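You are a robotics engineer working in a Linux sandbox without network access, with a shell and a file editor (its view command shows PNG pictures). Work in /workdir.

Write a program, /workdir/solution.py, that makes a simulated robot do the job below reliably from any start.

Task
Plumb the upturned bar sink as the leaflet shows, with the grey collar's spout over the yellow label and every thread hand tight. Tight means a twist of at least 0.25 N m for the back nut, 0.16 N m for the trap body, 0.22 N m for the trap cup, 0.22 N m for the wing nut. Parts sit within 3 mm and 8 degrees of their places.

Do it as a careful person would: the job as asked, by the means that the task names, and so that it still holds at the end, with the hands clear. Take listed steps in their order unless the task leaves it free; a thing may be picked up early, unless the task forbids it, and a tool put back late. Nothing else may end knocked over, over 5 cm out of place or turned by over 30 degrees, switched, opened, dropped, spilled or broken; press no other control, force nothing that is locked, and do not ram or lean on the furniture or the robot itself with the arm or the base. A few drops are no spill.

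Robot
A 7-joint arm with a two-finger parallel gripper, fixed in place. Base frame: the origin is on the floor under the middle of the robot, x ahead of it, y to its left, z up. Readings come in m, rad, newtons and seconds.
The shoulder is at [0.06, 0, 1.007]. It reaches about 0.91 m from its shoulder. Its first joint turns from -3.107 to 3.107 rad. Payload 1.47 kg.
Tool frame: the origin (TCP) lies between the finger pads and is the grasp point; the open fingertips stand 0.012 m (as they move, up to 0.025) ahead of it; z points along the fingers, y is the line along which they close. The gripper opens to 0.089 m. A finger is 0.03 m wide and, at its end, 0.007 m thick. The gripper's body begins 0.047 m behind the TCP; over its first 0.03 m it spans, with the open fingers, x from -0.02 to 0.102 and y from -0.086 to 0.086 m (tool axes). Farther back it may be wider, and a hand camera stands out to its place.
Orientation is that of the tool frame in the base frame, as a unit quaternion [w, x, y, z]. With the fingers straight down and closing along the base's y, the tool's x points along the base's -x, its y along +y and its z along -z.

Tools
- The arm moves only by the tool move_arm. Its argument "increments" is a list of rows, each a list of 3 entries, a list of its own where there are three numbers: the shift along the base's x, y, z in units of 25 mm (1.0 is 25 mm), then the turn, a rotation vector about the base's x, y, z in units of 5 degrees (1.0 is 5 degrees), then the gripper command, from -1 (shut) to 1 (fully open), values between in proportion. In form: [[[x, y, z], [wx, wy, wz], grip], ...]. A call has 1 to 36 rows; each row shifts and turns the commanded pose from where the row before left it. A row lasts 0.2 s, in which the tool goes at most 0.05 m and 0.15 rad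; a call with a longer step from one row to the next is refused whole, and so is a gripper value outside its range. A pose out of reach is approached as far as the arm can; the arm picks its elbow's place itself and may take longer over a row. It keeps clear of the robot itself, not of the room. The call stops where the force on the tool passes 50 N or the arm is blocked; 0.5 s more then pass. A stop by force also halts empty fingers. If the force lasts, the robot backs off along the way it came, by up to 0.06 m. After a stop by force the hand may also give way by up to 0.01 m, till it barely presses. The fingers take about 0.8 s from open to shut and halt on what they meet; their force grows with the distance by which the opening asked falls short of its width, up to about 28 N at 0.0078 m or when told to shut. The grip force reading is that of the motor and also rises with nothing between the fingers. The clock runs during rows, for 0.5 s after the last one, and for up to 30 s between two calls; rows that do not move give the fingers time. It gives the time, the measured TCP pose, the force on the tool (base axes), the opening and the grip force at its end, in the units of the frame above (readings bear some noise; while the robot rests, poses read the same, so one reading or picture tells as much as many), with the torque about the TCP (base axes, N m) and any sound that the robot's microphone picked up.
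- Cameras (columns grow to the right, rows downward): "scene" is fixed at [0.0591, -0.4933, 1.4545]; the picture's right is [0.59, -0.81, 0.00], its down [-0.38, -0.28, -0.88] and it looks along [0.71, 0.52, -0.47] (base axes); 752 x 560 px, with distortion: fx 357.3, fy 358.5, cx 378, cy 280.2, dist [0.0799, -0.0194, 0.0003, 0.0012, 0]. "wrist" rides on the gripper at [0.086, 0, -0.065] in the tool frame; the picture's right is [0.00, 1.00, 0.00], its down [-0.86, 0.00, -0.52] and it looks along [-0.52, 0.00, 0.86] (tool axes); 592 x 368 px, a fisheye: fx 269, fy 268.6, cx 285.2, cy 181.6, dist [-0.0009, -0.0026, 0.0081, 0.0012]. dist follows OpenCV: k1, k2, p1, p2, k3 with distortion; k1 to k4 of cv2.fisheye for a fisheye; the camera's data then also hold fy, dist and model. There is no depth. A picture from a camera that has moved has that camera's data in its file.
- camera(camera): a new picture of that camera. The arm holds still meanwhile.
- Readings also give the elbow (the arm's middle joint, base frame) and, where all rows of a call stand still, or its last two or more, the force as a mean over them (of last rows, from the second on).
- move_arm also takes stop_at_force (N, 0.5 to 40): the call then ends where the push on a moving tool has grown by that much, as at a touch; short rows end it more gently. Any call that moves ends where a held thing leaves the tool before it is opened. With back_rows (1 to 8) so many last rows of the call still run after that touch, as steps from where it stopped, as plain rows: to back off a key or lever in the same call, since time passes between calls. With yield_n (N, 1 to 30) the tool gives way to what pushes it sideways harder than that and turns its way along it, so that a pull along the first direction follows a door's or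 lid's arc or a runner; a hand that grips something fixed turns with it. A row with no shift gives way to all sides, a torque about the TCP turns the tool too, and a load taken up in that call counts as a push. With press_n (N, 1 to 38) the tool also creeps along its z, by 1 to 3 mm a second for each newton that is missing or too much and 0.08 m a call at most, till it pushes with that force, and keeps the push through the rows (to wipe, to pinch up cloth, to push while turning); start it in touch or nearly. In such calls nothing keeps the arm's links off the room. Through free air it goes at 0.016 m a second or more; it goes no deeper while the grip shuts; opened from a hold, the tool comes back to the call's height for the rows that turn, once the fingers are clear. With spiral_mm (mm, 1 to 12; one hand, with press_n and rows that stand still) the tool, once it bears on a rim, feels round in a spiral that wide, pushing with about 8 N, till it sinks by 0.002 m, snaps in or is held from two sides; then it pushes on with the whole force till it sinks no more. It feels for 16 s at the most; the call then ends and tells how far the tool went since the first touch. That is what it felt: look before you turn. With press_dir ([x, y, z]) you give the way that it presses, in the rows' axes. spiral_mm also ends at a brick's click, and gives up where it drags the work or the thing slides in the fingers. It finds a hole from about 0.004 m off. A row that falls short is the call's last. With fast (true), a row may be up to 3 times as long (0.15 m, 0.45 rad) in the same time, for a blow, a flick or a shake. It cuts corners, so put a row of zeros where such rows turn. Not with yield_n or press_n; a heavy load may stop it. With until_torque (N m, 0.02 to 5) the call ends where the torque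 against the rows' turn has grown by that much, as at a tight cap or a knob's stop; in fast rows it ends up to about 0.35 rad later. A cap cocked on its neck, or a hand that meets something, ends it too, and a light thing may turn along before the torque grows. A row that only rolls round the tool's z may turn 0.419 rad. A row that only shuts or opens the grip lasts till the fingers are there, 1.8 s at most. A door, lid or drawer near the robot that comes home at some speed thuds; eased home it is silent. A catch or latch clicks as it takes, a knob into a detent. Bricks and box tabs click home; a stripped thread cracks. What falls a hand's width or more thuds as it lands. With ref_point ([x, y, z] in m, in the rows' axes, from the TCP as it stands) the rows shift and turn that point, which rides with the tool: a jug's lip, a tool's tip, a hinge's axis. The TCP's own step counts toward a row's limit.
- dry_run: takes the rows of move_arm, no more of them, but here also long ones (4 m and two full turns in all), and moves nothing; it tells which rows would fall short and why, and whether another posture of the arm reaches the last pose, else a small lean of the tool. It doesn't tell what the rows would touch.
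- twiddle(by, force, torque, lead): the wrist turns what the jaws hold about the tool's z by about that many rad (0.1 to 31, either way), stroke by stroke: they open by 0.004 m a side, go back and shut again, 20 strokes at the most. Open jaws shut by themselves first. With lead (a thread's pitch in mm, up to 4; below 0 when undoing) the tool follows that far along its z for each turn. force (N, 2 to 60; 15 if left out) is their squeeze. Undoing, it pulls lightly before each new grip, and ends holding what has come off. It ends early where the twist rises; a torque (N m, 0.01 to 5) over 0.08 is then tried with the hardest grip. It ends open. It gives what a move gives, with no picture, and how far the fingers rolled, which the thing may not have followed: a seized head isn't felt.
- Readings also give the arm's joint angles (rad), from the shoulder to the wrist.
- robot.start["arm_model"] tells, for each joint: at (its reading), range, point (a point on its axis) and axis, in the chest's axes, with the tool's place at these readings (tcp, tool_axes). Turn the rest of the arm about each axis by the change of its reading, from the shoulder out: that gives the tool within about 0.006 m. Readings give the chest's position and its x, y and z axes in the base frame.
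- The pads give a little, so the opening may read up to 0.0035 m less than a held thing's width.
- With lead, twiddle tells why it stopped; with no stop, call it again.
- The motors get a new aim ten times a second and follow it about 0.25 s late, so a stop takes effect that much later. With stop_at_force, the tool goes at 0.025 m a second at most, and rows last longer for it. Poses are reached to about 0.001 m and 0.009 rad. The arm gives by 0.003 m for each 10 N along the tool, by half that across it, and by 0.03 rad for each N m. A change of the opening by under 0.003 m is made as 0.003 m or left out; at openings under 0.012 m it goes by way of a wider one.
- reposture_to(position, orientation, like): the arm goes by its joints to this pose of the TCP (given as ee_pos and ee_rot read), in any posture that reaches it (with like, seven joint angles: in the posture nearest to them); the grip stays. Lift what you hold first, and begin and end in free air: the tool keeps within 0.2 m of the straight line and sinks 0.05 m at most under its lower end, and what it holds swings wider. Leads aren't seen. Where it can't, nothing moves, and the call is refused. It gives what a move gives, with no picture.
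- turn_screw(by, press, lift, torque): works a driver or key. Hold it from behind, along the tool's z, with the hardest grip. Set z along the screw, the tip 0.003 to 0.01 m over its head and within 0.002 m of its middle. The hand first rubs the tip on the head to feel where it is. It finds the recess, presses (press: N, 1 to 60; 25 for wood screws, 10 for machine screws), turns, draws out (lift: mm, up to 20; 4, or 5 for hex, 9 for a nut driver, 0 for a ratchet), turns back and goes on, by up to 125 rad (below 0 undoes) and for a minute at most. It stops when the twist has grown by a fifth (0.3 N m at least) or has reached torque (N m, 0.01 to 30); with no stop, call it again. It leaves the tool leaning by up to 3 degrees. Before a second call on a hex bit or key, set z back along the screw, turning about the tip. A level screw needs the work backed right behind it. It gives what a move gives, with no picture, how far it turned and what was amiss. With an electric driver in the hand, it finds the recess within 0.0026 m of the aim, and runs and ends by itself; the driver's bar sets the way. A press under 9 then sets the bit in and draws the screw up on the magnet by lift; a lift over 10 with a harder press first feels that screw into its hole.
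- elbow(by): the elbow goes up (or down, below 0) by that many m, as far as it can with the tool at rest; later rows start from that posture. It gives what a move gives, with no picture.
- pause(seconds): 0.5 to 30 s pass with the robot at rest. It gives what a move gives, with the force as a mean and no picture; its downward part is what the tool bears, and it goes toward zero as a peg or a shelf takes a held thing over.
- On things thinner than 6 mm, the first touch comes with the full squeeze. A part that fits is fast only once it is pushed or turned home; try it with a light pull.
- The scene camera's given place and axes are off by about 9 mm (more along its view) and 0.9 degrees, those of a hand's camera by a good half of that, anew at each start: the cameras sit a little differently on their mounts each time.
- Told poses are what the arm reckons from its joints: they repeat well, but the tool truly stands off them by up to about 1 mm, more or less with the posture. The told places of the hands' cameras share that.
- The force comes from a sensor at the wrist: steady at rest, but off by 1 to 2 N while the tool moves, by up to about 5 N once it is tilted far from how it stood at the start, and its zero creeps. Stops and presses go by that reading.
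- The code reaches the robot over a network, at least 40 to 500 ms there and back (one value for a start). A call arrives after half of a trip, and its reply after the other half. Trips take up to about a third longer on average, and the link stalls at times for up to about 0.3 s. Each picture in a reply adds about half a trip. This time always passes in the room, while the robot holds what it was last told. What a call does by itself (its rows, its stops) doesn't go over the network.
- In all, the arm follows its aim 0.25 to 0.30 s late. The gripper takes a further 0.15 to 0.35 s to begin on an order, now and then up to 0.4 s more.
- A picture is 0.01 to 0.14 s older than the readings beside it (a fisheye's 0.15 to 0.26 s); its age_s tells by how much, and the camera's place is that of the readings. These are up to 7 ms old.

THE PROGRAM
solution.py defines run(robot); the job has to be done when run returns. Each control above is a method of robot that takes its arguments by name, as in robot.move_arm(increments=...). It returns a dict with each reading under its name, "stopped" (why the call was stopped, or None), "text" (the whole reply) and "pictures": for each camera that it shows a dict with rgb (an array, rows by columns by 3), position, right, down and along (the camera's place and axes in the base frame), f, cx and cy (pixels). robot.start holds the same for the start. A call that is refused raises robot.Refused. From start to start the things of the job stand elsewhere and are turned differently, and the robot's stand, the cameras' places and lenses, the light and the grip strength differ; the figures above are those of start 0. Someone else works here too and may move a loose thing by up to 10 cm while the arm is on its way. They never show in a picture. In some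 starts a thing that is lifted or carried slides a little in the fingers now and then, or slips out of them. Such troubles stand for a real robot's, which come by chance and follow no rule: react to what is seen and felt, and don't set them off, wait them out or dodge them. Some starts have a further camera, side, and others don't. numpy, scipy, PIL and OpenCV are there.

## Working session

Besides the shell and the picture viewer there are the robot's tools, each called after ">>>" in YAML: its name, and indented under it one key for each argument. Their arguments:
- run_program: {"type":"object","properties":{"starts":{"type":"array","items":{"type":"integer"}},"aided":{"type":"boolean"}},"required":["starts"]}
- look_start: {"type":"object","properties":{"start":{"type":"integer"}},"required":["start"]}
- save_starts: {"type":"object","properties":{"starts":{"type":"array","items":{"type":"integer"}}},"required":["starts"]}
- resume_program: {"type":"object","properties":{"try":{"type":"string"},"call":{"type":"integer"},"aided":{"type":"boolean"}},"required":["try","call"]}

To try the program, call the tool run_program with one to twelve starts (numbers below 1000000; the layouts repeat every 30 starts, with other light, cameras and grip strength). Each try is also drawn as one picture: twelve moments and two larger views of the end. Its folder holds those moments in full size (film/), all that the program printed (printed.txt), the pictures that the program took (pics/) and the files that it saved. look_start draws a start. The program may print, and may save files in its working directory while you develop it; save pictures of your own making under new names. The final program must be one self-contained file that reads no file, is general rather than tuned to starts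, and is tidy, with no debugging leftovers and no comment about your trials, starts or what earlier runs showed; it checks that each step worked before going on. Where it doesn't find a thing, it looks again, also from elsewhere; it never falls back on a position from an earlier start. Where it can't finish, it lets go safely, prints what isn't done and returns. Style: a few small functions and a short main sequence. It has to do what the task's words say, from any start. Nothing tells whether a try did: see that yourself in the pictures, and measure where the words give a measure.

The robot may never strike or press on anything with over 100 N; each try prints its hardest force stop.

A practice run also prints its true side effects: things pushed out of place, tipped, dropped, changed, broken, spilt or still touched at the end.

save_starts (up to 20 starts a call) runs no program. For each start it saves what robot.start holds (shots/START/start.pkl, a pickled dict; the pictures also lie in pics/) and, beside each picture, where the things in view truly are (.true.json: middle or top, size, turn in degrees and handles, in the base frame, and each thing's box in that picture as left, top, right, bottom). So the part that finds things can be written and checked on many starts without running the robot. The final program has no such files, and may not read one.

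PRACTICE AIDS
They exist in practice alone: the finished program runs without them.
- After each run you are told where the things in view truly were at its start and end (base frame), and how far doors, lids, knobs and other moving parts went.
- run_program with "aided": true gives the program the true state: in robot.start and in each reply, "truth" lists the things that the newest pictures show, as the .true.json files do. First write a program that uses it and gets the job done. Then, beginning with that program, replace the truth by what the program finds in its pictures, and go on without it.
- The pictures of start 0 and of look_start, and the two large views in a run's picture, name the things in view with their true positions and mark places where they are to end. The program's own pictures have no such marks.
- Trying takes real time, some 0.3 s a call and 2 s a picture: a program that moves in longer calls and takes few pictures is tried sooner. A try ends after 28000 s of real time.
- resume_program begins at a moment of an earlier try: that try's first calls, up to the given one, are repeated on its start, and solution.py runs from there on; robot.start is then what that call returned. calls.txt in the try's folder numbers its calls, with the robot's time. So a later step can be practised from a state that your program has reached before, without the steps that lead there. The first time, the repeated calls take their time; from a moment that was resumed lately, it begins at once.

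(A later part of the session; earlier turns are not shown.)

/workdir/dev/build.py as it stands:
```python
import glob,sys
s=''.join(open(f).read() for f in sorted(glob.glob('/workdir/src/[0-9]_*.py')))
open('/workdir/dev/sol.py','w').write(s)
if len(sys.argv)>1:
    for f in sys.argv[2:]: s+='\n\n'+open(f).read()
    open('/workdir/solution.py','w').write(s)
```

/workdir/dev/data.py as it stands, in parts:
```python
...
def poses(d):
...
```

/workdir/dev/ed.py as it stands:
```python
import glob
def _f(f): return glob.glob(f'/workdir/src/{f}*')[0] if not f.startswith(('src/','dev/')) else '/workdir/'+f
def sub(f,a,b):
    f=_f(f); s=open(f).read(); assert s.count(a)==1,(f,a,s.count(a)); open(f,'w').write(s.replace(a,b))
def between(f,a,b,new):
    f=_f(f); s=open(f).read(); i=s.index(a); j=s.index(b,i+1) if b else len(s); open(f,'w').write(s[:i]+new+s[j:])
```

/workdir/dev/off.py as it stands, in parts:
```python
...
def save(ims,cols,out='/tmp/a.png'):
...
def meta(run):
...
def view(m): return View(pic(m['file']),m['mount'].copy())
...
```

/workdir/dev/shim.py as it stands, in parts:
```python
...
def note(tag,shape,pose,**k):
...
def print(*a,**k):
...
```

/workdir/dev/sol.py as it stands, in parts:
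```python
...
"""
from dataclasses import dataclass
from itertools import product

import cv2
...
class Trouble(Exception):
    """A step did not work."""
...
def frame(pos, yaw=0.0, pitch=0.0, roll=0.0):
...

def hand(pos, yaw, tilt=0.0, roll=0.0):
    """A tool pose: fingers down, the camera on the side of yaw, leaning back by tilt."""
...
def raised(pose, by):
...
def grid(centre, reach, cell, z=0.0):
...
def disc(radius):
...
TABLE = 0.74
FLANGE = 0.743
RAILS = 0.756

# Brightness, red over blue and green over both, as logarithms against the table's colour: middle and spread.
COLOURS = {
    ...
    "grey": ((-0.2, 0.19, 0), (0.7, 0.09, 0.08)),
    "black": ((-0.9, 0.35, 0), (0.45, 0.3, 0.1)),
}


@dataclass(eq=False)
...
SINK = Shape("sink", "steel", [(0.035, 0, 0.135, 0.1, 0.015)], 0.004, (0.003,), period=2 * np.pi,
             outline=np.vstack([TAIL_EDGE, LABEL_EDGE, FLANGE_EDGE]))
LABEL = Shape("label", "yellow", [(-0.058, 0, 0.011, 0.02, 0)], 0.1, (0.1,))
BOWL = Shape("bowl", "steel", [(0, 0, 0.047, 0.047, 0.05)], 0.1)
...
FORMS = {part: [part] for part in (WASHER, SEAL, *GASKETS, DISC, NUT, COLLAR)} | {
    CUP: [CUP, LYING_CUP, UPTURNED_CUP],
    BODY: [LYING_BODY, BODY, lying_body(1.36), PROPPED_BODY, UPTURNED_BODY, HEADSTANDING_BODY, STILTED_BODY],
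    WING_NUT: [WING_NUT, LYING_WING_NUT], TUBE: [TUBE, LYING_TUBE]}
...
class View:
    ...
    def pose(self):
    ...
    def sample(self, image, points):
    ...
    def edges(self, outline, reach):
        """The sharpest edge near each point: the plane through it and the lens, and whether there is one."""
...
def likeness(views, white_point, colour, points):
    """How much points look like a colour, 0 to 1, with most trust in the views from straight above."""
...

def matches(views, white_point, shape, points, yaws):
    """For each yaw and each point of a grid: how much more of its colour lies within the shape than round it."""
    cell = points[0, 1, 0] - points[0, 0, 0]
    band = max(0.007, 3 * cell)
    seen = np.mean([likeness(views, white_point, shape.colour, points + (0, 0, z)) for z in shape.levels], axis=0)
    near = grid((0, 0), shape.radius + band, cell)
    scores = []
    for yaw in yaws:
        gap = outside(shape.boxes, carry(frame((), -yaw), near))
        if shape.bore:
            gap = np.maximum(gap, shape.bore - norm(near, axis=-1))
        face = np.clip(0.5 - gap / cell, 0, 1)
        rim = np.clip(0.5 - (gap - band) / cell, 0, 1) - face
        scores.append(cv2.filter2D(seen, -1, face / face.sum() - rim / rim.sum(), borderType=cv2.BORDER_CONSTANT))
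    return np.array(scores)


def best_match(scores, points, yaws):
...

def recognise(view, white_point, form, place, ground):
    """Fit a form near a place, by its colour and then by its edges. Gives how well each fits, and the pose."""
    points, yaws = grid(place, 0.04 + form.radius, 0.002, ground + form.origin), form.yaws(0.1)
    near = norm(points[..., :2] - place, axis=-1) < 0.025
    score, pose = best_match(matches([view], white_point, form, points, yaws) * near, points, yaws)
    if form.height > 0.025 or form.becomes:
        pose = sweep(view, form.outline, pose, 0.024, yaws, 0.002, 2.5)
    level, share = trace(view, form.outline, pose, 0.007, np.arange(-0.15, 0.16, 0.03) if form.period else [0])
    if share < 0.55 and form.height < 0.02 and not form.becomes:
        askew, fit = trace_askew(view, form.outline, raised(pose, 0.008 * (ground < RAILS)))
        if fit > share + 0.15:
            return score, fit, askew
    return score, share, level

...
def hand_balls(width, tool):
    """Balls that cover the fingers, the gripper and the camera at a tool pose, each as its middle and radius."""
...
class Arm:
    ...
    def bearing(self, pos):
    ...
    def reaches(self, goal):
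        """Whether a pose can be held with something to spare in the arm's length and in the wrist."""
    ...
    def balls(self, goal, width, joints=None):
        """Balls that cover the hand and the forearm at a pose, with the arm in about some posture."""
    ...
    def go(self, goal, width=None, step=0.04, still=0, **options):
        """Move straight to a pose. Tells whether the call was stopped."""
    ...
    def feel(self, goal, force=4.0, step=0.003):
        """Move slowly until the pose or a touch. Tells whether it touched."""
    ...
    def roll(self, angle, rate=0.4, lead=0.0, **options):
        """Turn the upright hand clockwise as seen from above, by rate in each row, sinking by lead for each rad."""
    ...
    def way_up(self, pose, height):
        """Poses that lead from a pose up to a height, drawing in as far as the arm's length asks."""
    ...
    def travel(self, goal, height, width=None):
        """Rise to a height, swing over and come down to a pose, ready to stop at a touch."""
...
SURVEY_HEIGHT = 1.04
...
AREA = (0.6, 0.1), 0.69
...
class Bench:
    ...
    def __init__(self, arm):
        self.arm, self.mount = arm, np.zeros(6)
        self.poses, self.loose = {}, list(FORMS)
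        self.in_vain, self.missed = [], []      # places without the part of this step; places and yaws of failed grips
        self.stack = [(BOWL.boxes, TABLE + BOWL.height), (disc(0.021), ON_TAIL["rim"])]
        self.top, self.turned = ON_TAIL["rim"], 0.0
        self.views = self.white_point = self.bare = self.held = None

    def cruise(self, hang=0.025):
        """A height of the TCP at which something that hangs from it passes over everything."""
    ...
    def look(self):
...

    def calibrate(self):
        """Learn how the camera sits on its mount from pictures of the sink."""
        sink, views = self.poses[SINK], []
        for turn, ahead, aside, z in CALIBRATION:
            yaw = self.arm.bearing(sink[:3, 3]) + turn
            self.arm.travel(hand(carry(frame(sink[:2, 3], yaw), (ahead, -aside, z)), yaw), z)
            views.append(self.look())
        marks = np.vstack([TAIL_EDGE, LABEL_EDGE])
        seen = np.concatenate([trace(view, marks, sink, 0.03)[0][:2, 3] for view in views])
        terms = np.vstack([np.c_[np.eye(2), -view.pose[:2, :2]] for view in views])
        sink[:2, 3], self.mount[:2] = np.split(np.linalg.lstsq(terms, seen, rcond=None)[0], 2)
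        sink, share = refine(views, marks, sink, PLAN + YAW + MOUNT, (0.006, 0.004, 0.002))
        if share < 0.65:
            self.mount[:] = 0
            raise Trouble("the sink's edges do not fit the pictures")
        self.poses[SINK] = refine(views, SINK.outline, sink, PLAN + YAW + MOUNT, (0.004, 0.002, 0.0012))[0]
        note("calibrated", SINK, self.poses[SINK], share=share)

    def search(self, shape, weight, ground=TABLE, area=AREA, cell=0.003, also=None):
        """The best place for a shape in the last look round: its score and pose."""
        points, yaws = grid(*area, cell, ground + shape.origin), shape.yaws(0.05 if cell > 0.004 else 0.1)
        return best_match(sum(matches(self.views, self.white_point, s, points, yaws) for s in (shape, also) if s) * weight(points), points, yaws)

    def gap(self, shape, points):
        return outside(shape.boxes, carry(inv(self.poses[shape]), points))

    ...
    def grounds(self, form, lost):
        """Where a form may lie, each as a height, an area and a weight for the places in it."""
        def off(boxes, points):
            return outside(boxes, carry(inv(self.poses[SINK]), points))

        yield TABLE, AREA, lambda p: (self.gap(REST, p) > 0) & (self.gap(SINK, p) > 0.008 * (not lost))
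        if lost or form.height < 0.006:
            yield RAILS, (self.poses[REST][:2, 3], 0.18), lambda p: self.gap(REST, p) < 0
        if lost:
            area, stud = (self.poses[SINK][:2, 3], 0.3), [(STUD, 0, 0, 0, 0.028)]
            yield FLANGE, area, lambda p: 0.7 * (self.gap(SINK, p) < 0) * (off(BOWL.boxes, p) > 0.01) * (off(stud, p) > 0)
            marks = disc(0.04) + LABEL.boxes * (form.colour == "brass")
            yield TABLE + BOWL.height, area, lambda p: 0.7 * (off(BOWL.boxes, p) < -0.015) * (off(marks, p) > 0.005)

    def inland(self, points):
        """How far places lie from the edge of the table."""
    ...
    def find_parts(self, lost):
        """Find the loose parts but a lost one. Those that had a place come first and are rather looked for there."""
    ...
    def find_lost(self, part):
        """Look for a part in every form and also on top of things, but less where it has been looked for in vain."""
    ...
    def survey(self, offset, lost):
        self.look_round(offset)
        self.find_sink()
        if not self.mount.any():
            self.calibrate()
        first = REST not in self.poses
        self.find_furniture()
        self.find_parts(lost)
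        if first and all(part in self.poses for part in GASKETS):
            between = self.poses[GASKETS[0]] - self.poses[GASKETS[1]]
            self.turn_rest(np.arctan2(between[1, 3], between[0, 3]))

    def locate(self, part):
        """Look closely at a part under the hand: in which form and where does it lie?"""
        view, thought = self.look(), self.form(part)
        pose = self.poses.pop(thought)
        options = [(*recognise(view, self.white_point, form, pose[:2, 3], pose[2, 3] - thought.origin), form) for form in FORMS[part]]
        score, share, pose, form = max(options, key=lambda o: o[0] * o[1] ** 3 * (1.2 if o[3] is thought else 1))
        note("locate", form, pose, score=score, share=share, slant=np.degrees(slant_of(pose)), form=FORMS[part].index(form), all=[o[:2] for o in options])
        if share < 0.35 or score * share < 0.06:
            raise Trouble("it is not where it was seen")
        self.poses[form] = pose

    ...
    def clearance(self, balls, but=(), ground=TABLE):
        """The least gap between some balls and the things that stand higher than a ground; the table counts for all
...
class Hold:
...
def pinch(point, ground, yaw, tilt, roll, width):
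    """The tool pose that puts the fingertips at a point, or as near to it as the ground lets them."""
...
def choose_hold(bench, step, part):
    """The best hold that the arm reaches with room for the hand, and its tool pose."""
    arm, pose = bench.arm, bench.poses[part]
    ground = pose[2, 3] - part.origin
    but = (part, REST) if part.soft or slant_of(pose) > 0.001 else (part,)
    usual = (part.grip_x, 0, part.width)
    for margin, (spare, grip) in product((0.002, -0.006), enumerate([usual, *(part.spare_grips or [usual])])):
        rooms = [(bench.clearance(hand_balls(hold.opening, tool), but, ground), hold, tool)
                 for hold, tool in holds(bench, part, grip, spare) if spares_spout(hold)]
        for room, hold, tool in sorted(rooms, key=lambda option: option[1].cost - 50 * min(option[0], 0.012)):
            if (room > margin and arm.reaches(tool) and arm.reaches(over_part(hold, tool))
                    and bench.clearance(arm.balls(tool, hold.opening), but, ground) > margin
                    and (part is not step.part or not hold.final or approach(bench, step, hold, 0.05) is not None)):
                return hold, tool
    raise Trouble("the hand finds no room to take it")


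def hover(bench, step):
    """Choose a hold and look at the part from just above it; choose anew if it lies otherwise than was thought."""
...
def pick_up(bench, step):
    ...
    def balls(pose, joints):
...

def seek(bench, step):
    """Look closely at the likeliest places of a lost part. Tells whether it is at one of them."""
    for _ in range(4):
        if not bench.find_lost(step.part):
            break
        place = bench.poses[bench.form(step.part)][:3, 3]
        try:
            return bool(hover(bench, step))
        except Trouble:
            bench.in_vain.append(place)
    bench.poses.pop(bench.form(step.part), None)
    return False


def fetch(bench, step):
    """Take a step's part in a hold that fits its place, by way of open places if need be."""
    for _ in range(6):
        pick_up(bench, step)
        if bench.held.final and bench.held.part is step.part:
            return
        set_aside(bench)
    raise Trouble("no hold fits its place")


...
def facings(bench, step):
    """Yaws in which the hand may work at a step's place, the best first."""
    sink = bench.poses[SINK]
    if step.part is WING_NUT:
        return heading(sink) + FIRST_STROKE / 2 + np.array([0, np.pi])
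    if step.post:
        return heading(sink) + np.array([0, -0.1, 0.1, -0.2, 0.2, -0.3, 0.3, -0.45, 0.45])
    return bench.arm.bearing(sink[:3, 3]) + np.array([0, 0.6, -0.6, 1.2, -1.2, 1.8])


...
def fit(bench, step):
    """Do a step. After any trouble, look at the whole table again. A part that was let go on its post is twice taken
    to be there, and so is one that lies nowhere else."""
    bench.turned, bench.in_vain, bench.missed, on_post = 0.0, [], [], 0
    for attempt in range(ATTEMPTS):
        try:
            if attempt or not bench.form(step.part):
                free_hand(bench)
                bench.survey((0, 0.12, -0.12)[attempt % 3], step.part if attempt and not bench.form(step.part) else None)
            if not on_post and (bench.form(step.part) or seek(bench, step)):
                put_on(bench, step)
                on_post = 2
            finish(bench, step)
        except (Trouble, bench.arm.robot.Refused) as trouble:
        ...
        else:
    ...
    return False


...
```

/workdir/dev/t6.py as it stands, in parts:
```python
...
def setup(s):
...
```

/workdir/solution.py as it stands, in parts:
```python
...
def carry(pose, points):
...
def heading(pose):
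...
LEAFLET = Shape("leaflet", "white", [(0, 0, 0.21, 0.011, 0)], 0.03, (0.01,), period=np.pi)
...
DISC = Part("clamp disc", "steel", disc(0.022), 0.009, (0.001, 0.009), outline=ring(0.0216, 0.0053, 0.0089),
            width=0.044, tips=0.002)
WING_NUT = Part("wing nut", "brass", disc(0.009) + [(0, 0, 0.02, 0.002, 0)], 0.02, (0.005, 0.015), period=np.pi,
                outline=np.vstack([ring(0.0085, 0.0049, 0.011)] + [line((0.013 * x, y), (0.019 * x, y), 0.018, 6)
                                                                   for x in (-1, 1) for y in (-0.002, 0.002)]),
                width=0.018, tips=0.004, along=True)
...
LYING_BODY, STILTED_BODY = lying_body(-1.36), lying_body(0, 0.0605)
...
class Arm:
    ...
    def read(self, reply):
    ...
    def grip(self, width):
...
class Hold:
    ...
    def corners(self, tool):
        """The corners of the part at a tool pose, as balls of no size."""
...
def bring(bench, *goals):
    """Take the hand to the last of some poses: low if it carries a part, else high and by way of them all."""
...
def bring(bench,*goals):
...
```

```bash
cd /workdir/dev; cp -r ../src /tmp/src_046; cat ../runs/04[456]*/log.txt | grep "## wings" | grep -o "share=[0-9.]*" | sort | uniq -c | awk '{printf "%s x%s ", $2,$1}'; cat > p.py <<'EOF'
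from ed import *
sub('1_','from dataclasses import dataclass\n','from dataclasses import dataclass\nfrom functools import partial\n')
sub('1_','''RAILS = 0.756
''','''RAILS = 0.756
BOWL_TOP = 0.84
''')
sub('1_','''    "black": ((-0.9, 0.35, 0), (0.45, 0.3, 0.1)),
}
''','''    "black": ((-0.9, 0.35, 0), (0.45, 0.3, 0.1)),
}
PALE = ("white", "steel", "grey")       # these do not stand out against the sink
''')
sub('2_','''def matches(views, white_point, shape, points, yaws):
    """For each yaw and each point of a grid: how much more of its colour lies within the shape than round it."""
    cell = points[0, 1, 0] - points[0, 0, 0]
    band = max(0.007, 3 * cell)
    seen = np.mean([likeness(views, white_point, shape.colour, points + (0, 0, z)) for z in shape.levels], axis=0)
''','''def novelty(before, after, points):
    """How much points have changed between two sets of views from the same poses, 0 to 1."""
    total, weights = np.zeros(points.shape[:-1]), 0.2
    for old, new in zip(before, after):
        change = norm(new.sample(new.tones, points) - old.sample(old.tones, points), axis=-1)
        total, weights = total + np.nan_to_num(1 - np.exp(-(change / 0.1) ** 2)), weights + np.isfinite(change)
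    return total / weights


def matches(cue, shape, points, yaws):
    """For each yaw and each point of a grid: how much more of a cue lies within the shape than round it."""
    cell = points[0, 1, 0] - points[0, 0, 0]
    band = max(0.007, 3 * cell)
    seen = np.mean([cue(points + (0, 0, z)) for z in shape.levels], axis=0)
''')
sub('2_','''def recognise(view, white_point, form, place, ground):
    """Fit a form near a place, by its colour and then by its edges.''','''def recognise(view, cue, form, place, ground):
    """Fit a form near a place, by a cue and then by its edges.''')
sub('2_','matches([view], white_point, form, points, yaws)','matches(cue, form, points, yaws)')
sub('4_','''        self.stack = [(BOWL.boxes, TABLE + BOWL.height),''','''        self.before, self.after = [], []        # views of the sink from before that part was taken and since it was lost
        self.stack = [(BOWL.boxes, BOWL_TOP),''')
sub('4_','''    def calibrate(self):''','''    def look_at_sink(self):
        """Views of the sink from three sides."""
        arm, place, views = self.arm, self.poses[SINK][:3, 3], []
        arm.travel(arm.way_up(hand(place + (0, 0, 0.2), arm.bearing(place) - 2.1), SURVEY_HEIGHT + 0.02)[-1], self.cruise())
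        for turn in (-2.1, -2.1, 0):
            views.append(self.look())
            arm.roll(turn)
        return views

    def calibrate(self):''')
between('4_','    def search(self','    def gap(self','''    def cue(self, views, shape, on_sink):
        """What tells a shape from its ground: its colour or, for a pale part on the sink, the change that it made there."""
        if on_sink and shape.colour in PALE:
            return partial(novelty, self.before, self.after)
        return partial(likeness, views, self.white_point, shape.colour)

    def search(self, shape, weight, ground=TABLE, area=AREA, cell=0.003, also=None):
        """The best place for a shape in the last look round: its score and pose."""
        points, yaws = grid(*area, cell, ground + shape.origin), shape.yaws(0.05 if cell > 0.004 else 0.1)
        scores = sum(matches(self.cue(self.views, s, ground in (FLANGE, BOWL_TOP)), s, points, yaws) for s in (shape, also) if s)
        return best_match(scores * weight(points), points, yaws)

''')
sub('4_','''            marks = disc(0.04) + LABEL.boxes * (form.colour == "brass")
            yield TABLE + BOWL.height, area,''','''            marks = disc(0.03) + LABEL.boxes * (form.colour == "brass")
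            yield BOWL_TOP, area,''')
sub('4_','''        self.find_parts(lost)
''','''        self.find_parts(lost)
        self.after = self.look_at_sink() if lost and self.before else []
''')
sub('4_','''        options = [(*recognise(view, self.white_point, form, pose[:2, 3], pose[2, 3] - thought.origin), form) for form in FORMS[part]]
''','''        cue = self.cue([view], part, self.after and self.gap(SINK, pose[:3, 3]) < 0)
        options = [(*recognise(view, cue, form, pose[:2, 3], pose[2, 3] - thought.origin), form) for form in FORMS[part]]
''')
between('5_','def seek(bench','def fetch(bench','''def rake(bench, form, place):
    """Push what lies at a place a little way into the open with the shut fingers, so that it settles where it can be taken."""
    arm, foot, options = bench.arm, place - (0, 0, form.origin), []
    for way, side, tilt in product(np.arange(0, 6.2, 0.4), (-1.57, 1.57), (0, 0.38, 0.68)):
        ahead = frame((), way)[:3, 0]
        tools = [pinch(foot + by * ahead, foot[2] + 0.002, way + side, tilt, 0, 0) for by in np.linspace(-form.radius - 0.018, 0.03, 5)]
        room = bench.clearance(np.vstack([hand_balls(0, tool) for tool in tools]), (), foot[2])
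        end = foot + (0.04 + form.radius) * ahead
        worth = min(bench.clearance(np.array([[*end, 0]]), (), foot[2]), 0.05) + min(bench.inland(end), 0.15) - 0.02 * tilt
        options += [(worth + 5 * min(room, 0.008), tools[0], tools[-1])] * int(room > 0)
    for _, start, end in sorted(options, key=lambda option: -option[0]):
        if all(arm.reaches(tool) and bench.clearance(arm.balls(tool, 0), (), foot[2]) > 0 for tool in (start, end, raised(start, 0.08))):
            arm.travel(raised(start, 0.08), bench.cruise(), 0)
            if not arm.feel(start, 3):
                arm.feel(end, 5)
            arm.go(frame(-0.1 * (end - start)[:3, 3]) @ raised(arm.aim, 0.01))
            return


def seek(bench, step):
    """Look closely at the likeliest places of a lost part, and rake one that fails twice. Tells whether it was found."""
    for _ in range(4):
        form = bench.find_lost(step.part)
        if not form:
            break
        place = bench.poses[form][:3, 3]
        try:
            return bool(hover(bench, step))
        except Trouble:
            bench.poses.pop(bench.form(step.part), None)
            bench.in_vain.append(place)
        if any(norm(place - other) < 0.02 for other in bench.in_vain[:-1]):
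            note("rake", form, frame(place))
            rake(bench, form, place)
            break
    return False


''')
sub('5_','''    for _ in range(6):
        pick_up(bench, step)''','''    if step.part.colour in PALE and not bench.before:
        bench.before = bench.look_at_sink()
    for _ in range(6):
        pick_up(bench, step)''')
sub('5_','''                return hold, tool
    raise Trouble("the hand finds no room to take it")''','''                return hold, tool
    del bench.poses[part]
    raise Trouble("the hand finds no room to take it")''')
sub('6_','''    bench.turned, bench.in_vain, bench.missed, on_post = 0.0, [], [], 0
''','''    bench.turned, bench.in_vain, bench.missed, bench.before, bench.after, on_post = 0.0, [], [], [], [], 0
''')
sub('6_','''    """Yaws in which the hand may work at a step's place, the best first."""''','''    """Yaws in which the hand may work at a step's place, the best first. A part is brought to the tail camera first."""''')
sub('6_','''    return bench.arm.bearing(sink[:3, 3]) + np.array([0, 0.6, -0.6, 1.2, -1.2, 1.8])
''','''    way = (sink - bench.arm.aim)[:3, 3] * bool(bench.held)
    return sorted(bench.arm.bearing(sink[:3, 3]) + np.array([0, 0.6, -0.6, 1.2, -1.2, 1.8, -1.8]), key=lambda yaw: -way @ frame((), yaw)[:3, 0])
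''')
EOF
python3 p.py; cd ..; python3 dev/build.py; cd dev; cat t6.py | head -30
```

```text
share=0.2 x1 share=0.21 x2 share=0.23 x1 share=0.26 x2 share=0.27 x1 share=0.45 x1 share=0.53 x1 share=0.54 x1 share=0.57 x1 share=0.58 x1 share=0.59 x2 share=0.6 x3 share=0.61 x1 share=0.62 x1 share=0.63 x1 share=0.65 x1 share=0.66 x1 share=0.67 x2 # offline planner check on all layouts, from truth
import sys,pickle,time
from lay import things
from sol import *
import sol
sol.note=lambda *a,**k:None
from data import load,poses as dposes
LEAF={s%30:dposes(d)['waste leaflet'] for s,d in load().items()}
def u2(a): return np.array([np.cos(a),np.sin(a)])
class R:
    def __init__(s,st): s.start=st
def setup(s):
    st=pickle.load(open(f'/workdir/shots/{s}/start.pkl','rb')); b=Bench(Arm(R(st))); g=0
    for t in things(s):
        c=np.array(t['centre'][:2]); y=np.radians(t['yaw']); n=t['name']
        if n=='bar sink': b.poses[SINK]=frame((*(c-0.035*u2(y)),TABLE),y)
        elif n=='overflow collar': b.poses[COLLAR]=frame((*(c+0.014*u2(y)),TABLE),y+np.pi)
        elif n=='trap body': b.poses[LYING_BODY]=frame((*(c-0.016*u2(y)-0.008*u2(y+np.pi/2)),TABLE+0.028),y+np.pi/2)
        elif n=='black gasket': b.poses[GASKETS[g]]=frame((*c,RAILS)); g+=1; rails=y
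        elif n!='seal rest':
            p=next(p for p in FORMS if p.name==n); b.poses[p]=frame((*c,RAILS if p in(WASHER,SEAL) else TABLE),y*bool(p.period))
    b.poses[REST]=frame((*np.mean([b.poses[p][:2,3] for p in (SEAL,GASKETS[0],GASKETS[1])]+[b.poses[SEAL][:2,3]+0.076*u2(rails)],0),TABLE),rails)
    if s in LEAF: q=LEAF[s]; b.poses[LEAFLET]=frame((*(q[:2]-0.085*u2(q[2]+np.pi/2)),TABLE),q[2])
    else: b.poses[LEAFLET]=frame((0.95,0.2,TABLE),-np.pi/2)
    T=pickle.load(open('/workdir/dev/tables.pkl','rb'))
    if s in T: b.bare,b.poses[LEAFLET]=T[s]
    else: b.bare=T[3][0]
    return b
if __name__=='__main__':
  print({k:np.round(v,2).tolist() for k,v in LEAF.items()})
```

```bash
cd /workdir; cat > dev/drops3.py <<'EOF'

_line_up=line_up; _dropped=set(); _rng=np.random.default_rng()
_ODDS={'clamp disc':.6,'overflow collar':.6,'back nut':.6,'trap body':.5,'dip tube':.7,'trap cup':.7}
def line_up(bench,step):
    hold=bench.held; arm=bench.arm
    if hold.part.name not in _dropped and _rng.random()<_ODDS.get(hold.part.name,0):
        _dropped.add(hold.part.name)
        for _ in range(200):
            p=carry(bench.poses[SINK],(_rng.uniform(-0.11,0.18),_rng.uniform(-0.11,0.11),0.125))
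            tool=hold.tool(p,arm.bearing(p)+_rng.uniform(-1.5,1.5))
            if arm.reaches(tool) and bench.clearance(np.vstack([arm.balls(tool,hold.opening+0.004),hold.corners(tool)]))>0.004:
                bring(bench,tool)
                w=arm.width; arm.grip(hold.opening+0.004); arm.go(raised(arm.aim,0.04)); arm.grip(w)
                raise Trouble(f'INJECTED DROP at {np.round(carry(inv(bench.poses[SINK]),p),3)}')
    return _line_up(bench,step)
EOF
python3 dev/build.py x dev/shim.py dev/drops3.py; python3 -c "import ast;ast.parse(open('solution.py').read())"; cd dev; cat > t27.py <<'EOF'
# rake planning, offline
from t6 import *
class A(Arm):
    def travel(s,g,h,w=None): s.aim=g; print('start',np.round(g[:3,3],3),np.round(np.degrees(np.arccos(-g[2,2]))),round(heading(g),2))
    def feel(s,g,f): s.aim=g; return False
    def go(s,g): print('end',np.round(s.aim[:3,3],3))
for s in (18,12,27):
    b=setup(s); b.arm.__class__=A
    del b.poses[WING_NUT], b.poses[DISC]
    for form,p in ((DISC,carry(b.poses[SINK],(0.108,0,0.003))),(WING_NUT,carry(b.poses[LYING_BODY],(0,0.04,-0.028))),(DISC,carry(b.poses[LEAFLET],(0,-0.04,0)))):
        t=time.time(); print(s,form.name,np.round(p,3)); rake(b,form,p); print(round(time.time()-t,1))
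EOF
python3 t27.py
```

```text
18 clamp disc [0.561 0.086 0.743]
0.3
18 wing nut [ 0.615 -0.022  0.74 ]
0.3
18 clamp disc [0.782 0.061 0.74 ]
start [0.777 0.101 0.851] 22.0 0.09
end [0.783 0.031 0.771]
0.4
12 clamp disc [0.477 0.122 0.743]
0.3
12 wing nut [0.495 0.013 0.74 ]
0.3
12 clamp disc [0.716 0.167 0.74 ]
start [0.716 0.127 0.851] 22.0 0.03
end [0.714 0.197 0.771]
0.4
27 clamp disc [0.537 0.128 0.743]
0.3
27 wing nut [ 0.672 -0.125  0.74 ]
0.3
27 clamp disc [0.722 0.113 0.74 ]
start [0.717 0.153 0.851] 22.0 0.09
end [0.724 0.083 0.771]
0.3
```

```bash
cd /workdir/dev; cat > p.py <<'EOF'
from ed import *
between('5_','def rake(bench','def seek(bench','''def rake(bench, form, place):
    """Push what lies at a place a little way into the open with the shut fingers, so that it settles where it can be taken."""
    arm, ground, options = bench.arm, place[2] - form.origin, []
    for way, side, (tilt, aside) in product(np.arange(0, 6.2, 0.3), (-1, 1), ((0, 0), (0, 0.012), (0.38, 0.012), (0.38, 0.022), (0.68, 0.022))):
        path = frame((*place[:2], ground), way)
        points = carry(path, [(x, -side * aside, 0) for x in np.linspace(-form.radius - 0.018, 0.03, 5)])
        tools = [pinch(point, ground + 0.002, way + side * np.pi / 2, tilt, 0, 0) for point in points]
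        room = bench.clearance(np.vstack([hand_balls(0, tool) for tool in tools]), (), ground)
        end = carry(path, (0.04 + form.radius, 0, 0))
        worth = min(bench.clearance(np.array([[*end, 0]]), (), ground), 0.05) + min(bench.inland(end), 0.15) - aside
        options += [(worth + 5 * min(room, 0.006), tools[0], tools[-1])] * int(room > 0)
    for _, start, end in sorted(options, key=lambda option: -option[0]):
        if all(arm.reaches(tool) and bench.clearance(arm.balls(tool, 0), (), ground) > 0 for tool in (start, end, raised(start, 0.08))):
            arm.travel(raised(start, 0.08), bench.cruise(), 0)
            if not arm.feel(start, 3):
                arm.feel(end, 5)
            arm.go(frame(-0.1 * (end - start)[:3, 3]) @ raised(arm.aim, 0.01))
            return


''')
EOF
python3 p.py; cd ..; python3 dev/build.py x dev/shim.py dev/drops3.py; cd dev; python3 t27.py
```

```text
18 clamp disc [0.561 0.086 0.743]
start [0.521 0.063 0.854] 22.0 1.57
end [0.591 0.063 0.774]
0.7
18 wing nut [ 0.615 -0.022  0.74 ]
start [0.585 0.012 0.851] 22.0 -1.85
end [ 0.65  -0.007  0.771]
0.7
18 clamp disc [0.782 0.061 0.74 ]
start [0.777 0.103 0.851] 22.0 -0.21
end [0.763 0.034 0.771]
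0.7
12 clamp disc [0.477 0.122 0.743]
start [0.437 0.099 0.854] 22.0 1.57
end [0.507 0.099 0.774]
0.6
12 wing nut [0.495 0.013 0.74 ]
start [0.523 0.042 0.851] 22.0 -1.11
end [0.462 0.012 0.771]
0.7
12 clamp disc [0.716 0.167 0.74 ]
start [0.713 0.127 0.848] 0.0 3.07
end [0.718 0.197 0.768]
0.7
27 clamp disc [0.537 0.128 0.743]
start [0.581 0.106 0.855] 39.0 1.73
end [0.512 0.095 0.775]
0.6
27 wing nut [ 0.672 -0.125  0.74 ]
start [ 0.634 -0.154  0.852] 39.0 1.57
end [ 0.702 -0.154  0.772]
0.6
27 clamp disc [0.722 0.113 0.74 ]
start [0.718 0.155 0.851] 22.0 -0.21
end [0.703 0.086 0.771]
0.6
```

>>> run_program:
  starts: [261,262,263,264,265,266]
  aided: true

```text
start 261: the program ran to its end; ended at 1629 s after 806 calls; force stops 0; side effects: none; picture: runs/047_start261/film.png
truly, at the start (base frame, m): bar sink middle [0.623, 0.105, 0.818], turned 6.0 degrees; black gasket middle [0.513, 0.384, 0.758], turned -93.0 degrees; overflow collar middle [0.723, 0.516, 0.749], turned 148.0 degrees; black gasket middle [0.509, 0.308, 0.758], turned -93.0 degrees; dip tube middle [0.841, -0.117, 0.777], turned -134.0 degrees; red seal middle [0.589, 0.38, 0.758], turned -93.0 degrees; blue washer middle [0.585, 0.304, 0.758], turned -93.0 degrees; clamp disc middle [0.49, -0.174, 0.744], turned 163.0 degrees; back nut middle [0.687, 0.385, 0.746], turned -69.0 degrees; trap body middle [0.594, -0.142, 0.765], turned -100.0 degrees; trap cup middle [0.627, -0.315, 0.768], turned 64.0 degrees; wing nut middle [0.686, -0.076, 0.75], turned 173.0 degrees
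truly, at the end (base frame, m): bar sink middle [0.623, 0.106, 0.818], turned 4.0 degrees; black gasket middle [0.513, 0.384, 0.758], turned -93.0 degrees; overflow collar middle [0.714, 0.185, 0.753], turned -31.0 degrees; black gasket middle [0.587, 0.103, 0.842], turned 174.0 degrees; dip tube middle [0.841, -0.117, 0.777], turned -134.0 degrees; red seal middle [0.589, 0.38, 0.758], turned -93.0 degrees; clamp disc middle [0.733, 0.114, 0.752], turned -109.0 degrees; back nut middle [0.687, 0.385, 0.746], turned -69.0 degrees; trap body middle [0.594, -0.142, 0.765], turned -100.0 degrees; trap cup middle [0.627, -0.315, 0.768], turned 64.0 degrees; wing nut middle [0.732, 0.115, 0.767], turned -147.0 degrees; seal rest middle [0.549, 0.344, 0.748], turned -93.0 degrees; waste leaflet middle [0.951, 0.189, 0.873], turned -78.0 degrees
overflow collar: INJECTED DROP at [0.126 0.082 0.125]
overflow collar: it is not on its seat
overflow collar: it is not on its seat
overflow collar: it is not on its seat
overflow collar: it is not on its seat
overflow collar: it is not on its seat
overflow collar: it is not on its seat
overflow collar: it is not on its seat
Not done: overflow collar, upper black gasket, back nut, trap body, red seal, dip tube, trap cup

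start 262: the program ran to its end; ended at 1292 s after 809 calls; force stops 0; side effects: none; picture: runs/047_start262/film.png
truly, at the start (base frame, m): bar sink middle [0.615, 0.149, 0.818], turned 166.0 degrees; black gasket middle [0.523, 0.425, 0.758], turned -52.0 degrees; overflow collar middle [0.738, 0.363, 0.749], turned 84.0 degrees; black gasket middle [0.57, 0.365, 0.758], turned -52.0 degrees; dip tube middle [0.505, -0.224, 0.777], turned -34.0 degrees; red seal middle [0.583, 0.471, 0.758], turned -52.0 degrees; blue washer middle [0.63, 0.411, 0.758], turned -52.0 degrees; clamp disc middle [0.691, -0.238, 0.744], turned 16.0 degrees; back nut middle [0.769, 0.479, 0.746], turned 179.0 degrees; trap body middle [0.665, -0.114, 0.765], turned -29.0 degrees; trap cup middle [0.513, -0.079, 0.768], turned 55.0 degrees; wing nut middle [0.555, -0.17, 0.75], turned 16.0 degrees
truly, at the end (base frame, m): bar sink middle [0.614, 0.149, 0.818], turned 166.0 degrees; black gasket middle [0.649, 0.14, 0.865], turned -154.0 degrees; overflow collar middle [0.662, 0.137, 0.854], turned 167.0 degrees; black gasket middle [0.648, 0.14, 0.842], turned -138.0 degrees; dip tube middle [0.505, -0.224, 0.777], turned -34.0 degrees; red seal middle [0.583, 0.471, 0.758], turned -52.0 degrees; clamp disc middle [0.508, 0.174, 0.752], turned -153.0 degrees; back nut middle [0.533, 0.058, 0.75], turned 133.0 degrees; trap body middle [0.665, -0.114, 0.765], turned -29.0 degrees; trap cup middle [0.513, -0.079, 0.768], turned 55.0 degrees; wing nut middle [0.508, 0.175, 0.767], turned 4.0 degrees; seal rest middle [0.576, 0.418, 0.748], turned -52.0 degrees; waste leaflet middle [0.964, 0.209, 0.873], turned -106.0 degrees
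overflow collar: a move was stopped (the held thing left the tool; the commanded pose is now the measured one)
back nut: INJECTED DROP at [0.094 0.106 0.125]
back nut: it is not on its place
back nut: it is not on its place
back nut: it is not on its place
back nut: it is not on its place
back nut: it is not on its place
back nut: it is not on its place
back nut: it is not on its place
Not done: back nut, trap body, red seal, dip tube, trap cup

start 263: the program ran to its end; ended at 1297 s after 750 calls; force stops 0; side effects: none; picture: runs/047_start263/film.png
truly, at the start (base frame, m): bar sink middle [0.516, 0.094, 0.818], turned -91.0 degrees; black gasket middle [0.436, 0.383, 0.758], turned -93.0 degrees; overflow collar middle [0.726, 0.197, 0.749], turned 95.0 degrees; black gasket middle [0.432, 0.307, 0.758], turned -93.0 degrees; dip tube middle [0.641, -0.275, 0.777], turned -109.0 degrees; red seal middle [0.512, 0.379, 0.758], turned -93.0 degrees; blue washer middle [0.508, 0.303, 0.758], turned -93.0 degrees; clamp disc middle [0.551, -0.306, 0.744], turned 62.0 degrees; back nut middle [0.609, 0.366, 0.746], turned 122.0 degrees; trap body middle [0.671, -0.127, 0.765], turned 157.0 degrees; trap cup middle [0.433, -0.17, 0.768], turned 82.0 degrees; wing nut middle [0.518, -0.164, 0.75], turned -79.0 degrees
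truly, at the end (base frame, m): bar sink middle [0.515, 0.094, 0.818], turned -92.0 degrees; black gasket middle [0.517, 0.129, 0.865], turned 136.0 degrees; overflow collar middle [0.516, 0.142, 0.854], turned -92.0 degrees; black gasket middle [0.517, 0.13, 0.842], turned 162.0 degrees; dip tube middle [0.516, 0.129, 0.944], turned -139.0 degrees; red seal middle [0.517, 0.128, 0.942], turned 128.0 degrees; clamp disc middle [0.511, -0.017, 0.752], turned 6.0 degrees; back nut middle [0.516, 0.129, 0.874], turned 31.0 degrees; trap body middle [0.532, 0.13, 0.919], turned -87.0 degrees; trap cup middle [0.516, 0.129, 0.973], turned 175.0 degrees; wing nut middle [0.512, -0.016, 0.767], turned 109.0 degrees; seal rest middle [0.472, 0.343, 0.748], turned -93.0 degrees
dip tube: INJECTED DROP at [ 0.157 -0.061  0.125]
All parts are fitted.

start 264: the program ran to its end; ended at 1424 s after 752 calls; force stops 0; side effects: waste collar on the floor; picture: runs/047_start264/film.png
truly, at the start (base frame, m): bar sink middle [0.495, 0.125, 0.818], turned -90.0 degrees; black gasket middle [0.396, 0.429, 0.758], turned -92.0 degrees; overflow collar middle [0.725, 0.239, 0.749], turned 69.0 degrees; black gasket middle [0.392, 0.353, 0.758], turned -92.0 degrees; dip tube middle [0.689, -0.157, 0.777], turned 7.0 degrees; red seal middle [0.471, 0.425, 0.758], turned -92.0 degrees; blue washer middle [0.468, 0.35, 0.758], turned -92.0 degrees; clamp disc middle [0.69, 0.077, 0.744], turned -68.0 degrees; back nut middle [0.745, 0.43, 0.746], turned 62.0 degrees; trap body middle [0.597, -0.083, 0.765], turned 178.0 degrees; trap cup middle [0.577, -0.23, 0.768], turned -125.0 degrees; wing nut middle [0.677, 0.004, 0.75], turned -83.0 degrees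; seal rest middle [0.432, 0.389, 0.748], turned -92.0 degrees
truly, at the end (base frame, m): bar sink middle [0.495, 0.125, 0.818], turned -90.0 degrees; black gasket middle [0.396, 0.429, 0.758], turned -92.0 degrees; overflow collar middle [0.367, 0.308, 0.009], turned 91.0 degrees; black gasket middle [0.494, 0.159, 0.842], turned 175.0 degrees; dip tube middle [0.686, -0.164, 0.777], turned 0.0 degrees; red seal middle [0.471, 0.425, 0.758], turned -92.0 degrees; blue washer middle [0.494, 0.014, 0.746], turned 91.0 degrees; clamp disc middle [0.494, 0.015, 0.752], turned 171.0 degrees; back nut middle [0.745, 0.43, 0.746], turned 62.0 degrees; trap body middle [0.597, -0.083, 0.765], turned 178.0 degrees; trap cup middle [0.577, -0.23, 0.768], turned -125.0 degrees; wing nut middle [0.494, 0.015, 0.767], turned -70.0 degrees; seal rest middle [0.432, 0.389, 0.748], turned -92.0 degrees; waste leaflet middle [0.882, 0.096, 0.873], turned -90.0 degrees
overflow collar: INJECTED DROP at [ 0.063 -0.07   0.125]
overflow collar: it is not on its seat
overflow collar: it is not on its seat
overflow collar: it is not on its seat
overflow collar: it is not on its seat
overflow collar: it is not on its seat
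overflow collar: it is not on its seat
overflow collar: it is not on its seat
Not done: overflow collar, upper black gasket, back nut, trap body, red seal, dip tube, trap cup

start 265: the program ran to its end; ended at 1669 s after 1030 calls; force stops 0; side effects: none; picture: runs/047_start265/film.png
truly, at the start (base frame, m): bar sink middle [0.577, 0.195, 0.818], turned -90.0 degrees; black gasket middle [0.519, 0.479, 0.758], turned -70.0 degrees; overflow collar middle [0.775, 0.223, 0.749], turned 85.0 degrees; black gasket middle [0.544, 0.408, 0.758], turned -70.0 degrees; dip tube middle [0.75, 0.092, 0.777], turned 147.0 degrees; red seal middle [0.59, 0.505, 0.758], turned -70.0 degrees; blue washer middle [0.616, 0.434, 0.758], turned -70.0 degrees; clamp disc middle [0.525, -0.127, 0.744], turned -19.0 degrees; back nut middle [0.754, 0.366, 0.746], turned -127.0 degrees; trap body middle [0.715, -0.087, 0.765], turned 81.0 degrees; trap cup middle [0.5, -0.007, 0.768], turned 94.0 degrees; wing nut middle [0.588, -0.037, 0.75], turned 134.0 degrees
truly, at the end (base frame, m): bar sink middle [0.578, 0.197, 0.818], turned -91.0 degrees; black gasket middle [0.579, 0.232, 0.865], turned 166.0 degrees; overflow collar middle [0.579, 0.246, 0.854], turned -92.0 degrees; black gasket middle [0.579, 0.233, 0.842], turned 158.0 degrees; dip tube middle [0.58, 0.232, 0.944], turned -46.0 degrees; red seal middle [0.578, 0.231, 0.942], turned -140.0 degrees; blue washer middle [0.577, 0.087, 0.746], turned 150.0 degrees; clamp disc middle [0.577, 0.087, 0.752], turned -7.0 degrees; back nut middle [0.579, 0.232, 0.874], turned -128.0 degrees; trap body middle [0.595, 0.233, 0.919], turned -87.0 degrees; trap cup middle [0.579, 0.232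, 0.973], turned 143.0 degrees; wing nut middle [0.576, 0.087, 0.767], turned -69.0 degrees; seal rest middle [0.567, 0.457, 0.748], turned -70.0 degrees
clamp disc: INJECTED DROP at [ 0.031 -0.081  0.125]
wing nut: the fingers do not go astride its wings
overflow collar: INJECTED DROP at [ 0.039 -0.06   0.125]
dip tube: INJECTED DROP at [0.177 0.088 0.125]
All parts are fitted.

start 266: the program ran to its end; ended at 959 s after 502 calls; force stops 0; side effects: none; picture: runs/047_start266/film.png
truly, at the start (base frame, m): bar sink middle [0.451, 0.3, 0.818], turned -86.0 degrees; black gasket middle [0.379, 0.628, 0.758], turned -99.0 degrees; overflow collar middle [0.594, 0.598, 0.749], turned -1.0 degrees; black gasket middle [0.366, 0.553, 0.758], turned -99.0 degrees; dip tube middle [0.662, 0.235, 0.777], turned 93.0 degrees; red seal middle [0.454, 0.616, 0.758], turned -99.0 degrees; blue washer middle [0.441, 0.541, 0.758], turned -99.0 degrees; clamp disc middle [0.433, 0.057, 0.744], turned 101.0 degrees; back nut middle [0.698, 0.489, 0.746], turned -91.0 degrees; trap body middle [0.551, 0.046, 0.765], turned -42.0 degrees; trap cup middle [0.525, -0.087, 0.768], turned 41.0 degrees; wing nut middle [0.352, 0.053, 0.75], turned 107.0 degrees; seal rest middle [0.41, 0.585, 0.748], turned -99.0 degrees
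truly, at the end (base frame, m): bar sink middle [0.451, 0.3, 0.818], turned -86.0 degrees; black gasket middle [0.379, 0.628, 0.758], turned -99.0 degrees; overflow collar middle [0.594, 0.598, 0.749], turned -1.0 degrees; black gasket middle [0.366, 0.553, 0.758], turned -99.0 degrees; dip tube middle [0.662, 0.235, 0.777], turned 93.0 degrees; red seal middle [0.454, 0.616, 0.758], turned -99.0 degrees; blue washer middle [0.459, 0.191, 0.746], turned 94.0 degrees; clamp disc middle [0.377, 0.229, 0.766], turned -172.0 degrees; back nut middle [0.698, 0.489, 0.746], turned -91.0 degrees; trap body middle [0.551, 0.046, 0.765], turned -42.0 degrees; trap cup middle [0.525, -0.087, 0.768], turned 41.0 degrees; wing nut middle [0.352, 0.053, 0.75], turned 107.0 degrees; waste leaflet middle [0.836, 0.218, 0.873], turned -94.0 degrees
clamp disc: INJECTED DROP at [ 0.112 -0.074  0.125]
clamp disc: it is not on its post
clamp disc: it is not on its post
clamp disc: it is not on its post
clamp disc: it is not on its post
clamp disc: it is not on its post
clamp disc: it is not on its post
clamp disc: it is not on its post
Not done: clamp disc, wing nut, lower black gasket, overflow collar, upper black gasket, back nut, trap body, red seal, dip tube, trap cup
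```

```bash
cd /workdir/dev; for r in "261 overflow" "262 back" "266 clamp"; do set -- $r; awk '/INJECTED/{f=1} f' ../runs/047_start$1/log.txt | grep "@@\|## survey $2\|## locate $2\|## rake\|camera" | grep -v "survey camera" | cut -c1-175 | head -24; awk '/INJECTED/{f=1} f' ../runs/047_start$1/log.txt | grep "survey camera" | head -10 | cut -d' ' -f1 | tr '\n' ' '; echo; echo; done
```

```text
@@ overflow collar: INJECTED DROP at [0.126 0.082 0.125]
## survey overflow collar score=0.25 form=0 at [ 0.864 -0.086  0.74 ] yaw -125.1 ERR [ 138.  -263.8   -4. ] 85.9 tilt 0
392 seek>hover camera
## locate overflow collar score=0.17 share=0.15 slant=0.0 form=0 all=[[0.17, 0.15]] at [ 0.8386 -0.0927  0.74  ] yaw -97.4 ERR [ 112.6 -270.5   -4. ] 113.6 tilt 0
## survey overflow collar score=0.24 form=0 at [ 0.855 -0.155  0.74 ] yaw 114.6 ERR [ 129.  -332.8   -4. ] -34.4 tilt 0
402 seek>hover camera
## locate overflow collar score=0.16 share=0.13 slant=0.0 form=0 all=[[0.16, 0.13]] at [ 0.8567 -0.1565  0.74  ] yaw 100.6 ERR [ 130.7 -334.3   -4. ] -48.4 tilt 0
## survey overflow collar score=0.24 form=0 at [ 0.882 -0.119  0.74 ] yaw 177.6 ERR [ 156.  -296.8   -4. ] 28.6 tilt 0
412 seek>hover camera
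## locate overflow collar score=0.13 share=0.16 slant=0.0 form=0 all=[[0.13, 0.16]] at [ 0.8747 -0.101   0.74  ] yaw -169.5 ERR [ 148.7 -278.8   -4. ] 41.5 tilt 0
## survey overflow collar score=0.22 form=0 at [ 0.834 -0.08   0.74 ] yaw -85.0 ERR [ 108.  -257.8   -4. ] 126.0 tilt 0
422 seek>hover camera
## locate overflow collar score=0.14 share=0.14 slant=0.0 form=0 all=[[0.14, 0.14]] at [ 0.8089 -0.0862  0.74  ] yaw -36.9 ERR [  82.9 -263.9   -4. ] 174.1 tilt 0
429 look_again>sight_post camera
433 aim_spout camera
@@ overflow collar: it is not on its seat
## survey overflow collar score=0.21 form=0 at [ 0.804 -0.119  0.74 ] yaw 5.7 ERR [  78.  -296.8   -4. ] -143.3 tilt 0
472 seek>hover camera
## locate overflow collar score=0.37 share=0.36 slant=1.18 form=0 all=[[0.37, 0.36]] at [ 0.8167 -0.1174  0.7365] yaw -7.5 ERR [  90.7 -295.2   -7.5] -156.5 tilt 0
482 seek>hover camera
## locate overflow collar score=0.38 share=0.22 slant=0.0 form=0 all=[[0.38, 0.22]] at [ 0.8132 -0.1113  0.7365] yaw -11.3 ERR [  87.2 -289.1   -7.5] -160.3 tilt 0
## survey overflow collar score=0.2 form=0 at [ 0.819 -0.146  0.74 ] yaw 51.6 ERR [  93.  -323.8   -4. ] -97.4 tilt 0
492 seek>hover camera
## locate overflow collar score=0.27 share=0.25 slant=0.0 form=0 all=[[0.27, 0.25]] at [ 0.822  -0.1201  0.74  ] yaw 13.8 ERR [  96.  -297.8   -4. ] -135.2 tilt 0
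360 363 366 369 372 375 378 381 383 385 

@@ back nut: INJECTED DROP at [0.094 0.106 0.125]
## survey back nut score=0.1 form=0 at [0.5366 0.0648 0.743 ] yaw 0.0 ERR [ 3.6  6.8 -1. ] -133.0 tilt 0
566 look_again>sight_post camera
@@ back nut: it is not on its place
## survey back nut score=0.1 form=0 at [0.5396 0.0651 0.743 ] yaw 0.0 ERR [ 6.6  7.1 -1. ] -133.0 tilt 0
605 look_again>sight_post camera
@@ back nut: it is not on its place
## survey back nut score=0.12 form=0 at [0.5367 0.0621 0.743 ] yaw 0.0 ERR [ 3.7  4.1 -1. ] -133.0 tilt 0
644 look_again>sight_post camera
@@ back nut: it is not on its place
## survey back nut score=0.12 form=0 at [0.5367 0.0592 0.743 ] yaw 0.0 ERR [ 3.7  1.2 -1. ] -133.0 tilt 0
683 look_again>sight_post camera
@@ back nut: it is not on its place
## survey back nut score=0.12 form=0 at [0.5367 0.0623 0.743 ] yaw 0.0 ERR [ 3.7  4.3 -1. ] -133.0 tilt 0
722 look_again>sight_post camera
@@ back nut: it is not on its place
## survey back nut score=0.08 form=0 at [0.5397 0.0654 0.743 ] yaw 0.0 ERR [ 6.7  7.4 -1. ] -133.0 tilt 0
763 look_again>sight_post camera
@@ back nut: it is not on its place
## survey back nut score=0.08 form=0 at [0.531 0.049 0.74 ] yaw 0.0 ERR [-2. -9. -4.] -133.0 tilt 0
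802 look_again>sight_post camera
@@ back nut: it is not on its place
@@ Not done: back nut, trap body, red seal, dip tube, trap cup
537 540 543 546 549 552 555 558 560 562 

@@ clamp disc: INJECTED DROP at [ 0.112 -0.074  0.125]
## survey clamp disc score=0.29 form=0 at [0.282 0.028 0.74 ] yaw 0.0 ERR [ -95.  -201.   -21.5] 172.0 tilt 90
140 seek>hover camera
## locate clamp disc score=0.27 share=0.24 slant=0.0 form=0 all=[[0.27, 0.24]] at [0.2686 0.0549 0.74  ] yaw 0.0 ERR [-108.4 -174.1  -21.5] 172.0 tilt 90
## survey clamp disc score=0.18 form=0 at [0.675 0.211 0.74 ] yaw 0.0 ERR [298.  -18.  -21.5] 172.0 tilt 90
147 seek>hover camera
## locate clamp disc score=0.28 share=0.09 slant=0.0 form=0 all=[[0.28, 0.09]] at [0.6629 0.2338 0.74  ] yaw 0.0 ERR [285.9   4.8 -21.5] 172.0 tilt 90
## survey clamp disc score=0.18 form=0 at [ 0.282 -0.341  0.74 ] yaw 0.0 ERR [ -95.  -570.   -21.5] 172.0 tilt 90
154 seek>hover camera
## locate clamp disc score=0.44 share=0.23 slant=0.0 form=0 all=[[0.44, 0.23]] at [ 0.2738 -0.3611  0.74  ] yaw 0.0 ERR [-103.2 -590.1  -21.5] 172.0 tilt 90
## survey clamp disc score=0.18 form=0 at [0.282 0.028 0.74 ] yaw 0.0 ERR [ -95.  -201.   -21.5] 172.0 tilt 90
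158 seek>hover camera
## locate clamp disc score=0.26 share=0.28 slant=0.0 form=0 all=[[0.26, 0.28]] at [0.2699 0.0549 0.74  ] yaw 0.0 ERR [-107.1 -174.1  -21.5] 172.0 tilt 90
## rake clamp disc  at [0.282 0.028 0.74 ] yaw 0.0 ERR [ -95.  -201.   -21.5] 172.0 tilt 90
168 look_again>sight_post camera
170 look_again>sight_post camera
@@ clamp disc: it is not on its post
## survey clamp disc score=0.18 form=0 at [0.282 0.082 0.74 ] yaw 0.0 ERR [ -95.  -147.   -21.5] 172.0 tilt 90
207 seek>hover camera
## locate clamp disc score=0.3 share=0.21 slant=0.0 form=0 all=[[0.3, 0.21]] at [0.2657 0.1066 0.74  ] yaw 0.0 ERR [-111.3 -122.4  -21.5] 172.0 tilt 90
## survey clamp disc score=0.18 form=0 at [0.282 0.769 0.74 ] yaw 0.0 ERR [-95.  540.  -21.5] 172.0 tilt 90
214 seek>hover camera
## locate clamp disc score=0.27 share=0.23 slant=0.0 form=0 all=[[0.27, 0.23]] at [0.2768 0.7837 0.74  ] yaw 0.0 ERR [-100.2  554.7  -21.5] 172.0 tilt 90
## survey clamp disc score=0.15 form=0 at [ 0.519 -0.128  0.74 ] yaw 0.0 ERR [ 142.  -357.   -21.5] 172.0 tilt 90
111 114 117 120 123 126 129 132 134 136 
```

```bash
cd /workdir/dev; cat > t28.py <<'EOF'
# novelty maps of the first loss of a run
from off import *
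def triples(M):
    out=[]; i=0
    while i<len(M)-2:
        if M[i+1]['n']==M[i]['n']+2 and M[i+2]['n']==M[i]['n']+4 and M[i]['who'] in('','survey'): out.append(M[i:i+3]); i+=3
        else: i+=1
    return out
def pairs(run):
    T=triples(meta(run)); last=None
    for t in T:
        if t[0]['who']=='': last=t; first=True
        elif first: first=False; yield last,t
if __name__=='__main__':
  rows=[]
  for run in sys.argv[1:]:
    for B,A in pairs(run):
        b,a=[view(m) for m in B],[view(m) for m in A]; S=A[0]['poses'][('sink',0)]
        ims=[Image.fromarray(v.picture['rgb']).resize((444,276)) for v in a]
        P=carry(S,grid((0.035,0),0.2,0.0015,0.01))
        ims.append(Image.fromarray(np.uint8(255*novelty(b,a,P))).convert('RGB')); ImageDraw.Draw(ims[0]).text((3,3),run+' '+str(A[0]['n']),fill='red')
        rows+=ims
  save(rows,4)
EOF
python3 t28.py 047_start261 047_start262 047_start266 047_start263
```

```text
(no output)
```

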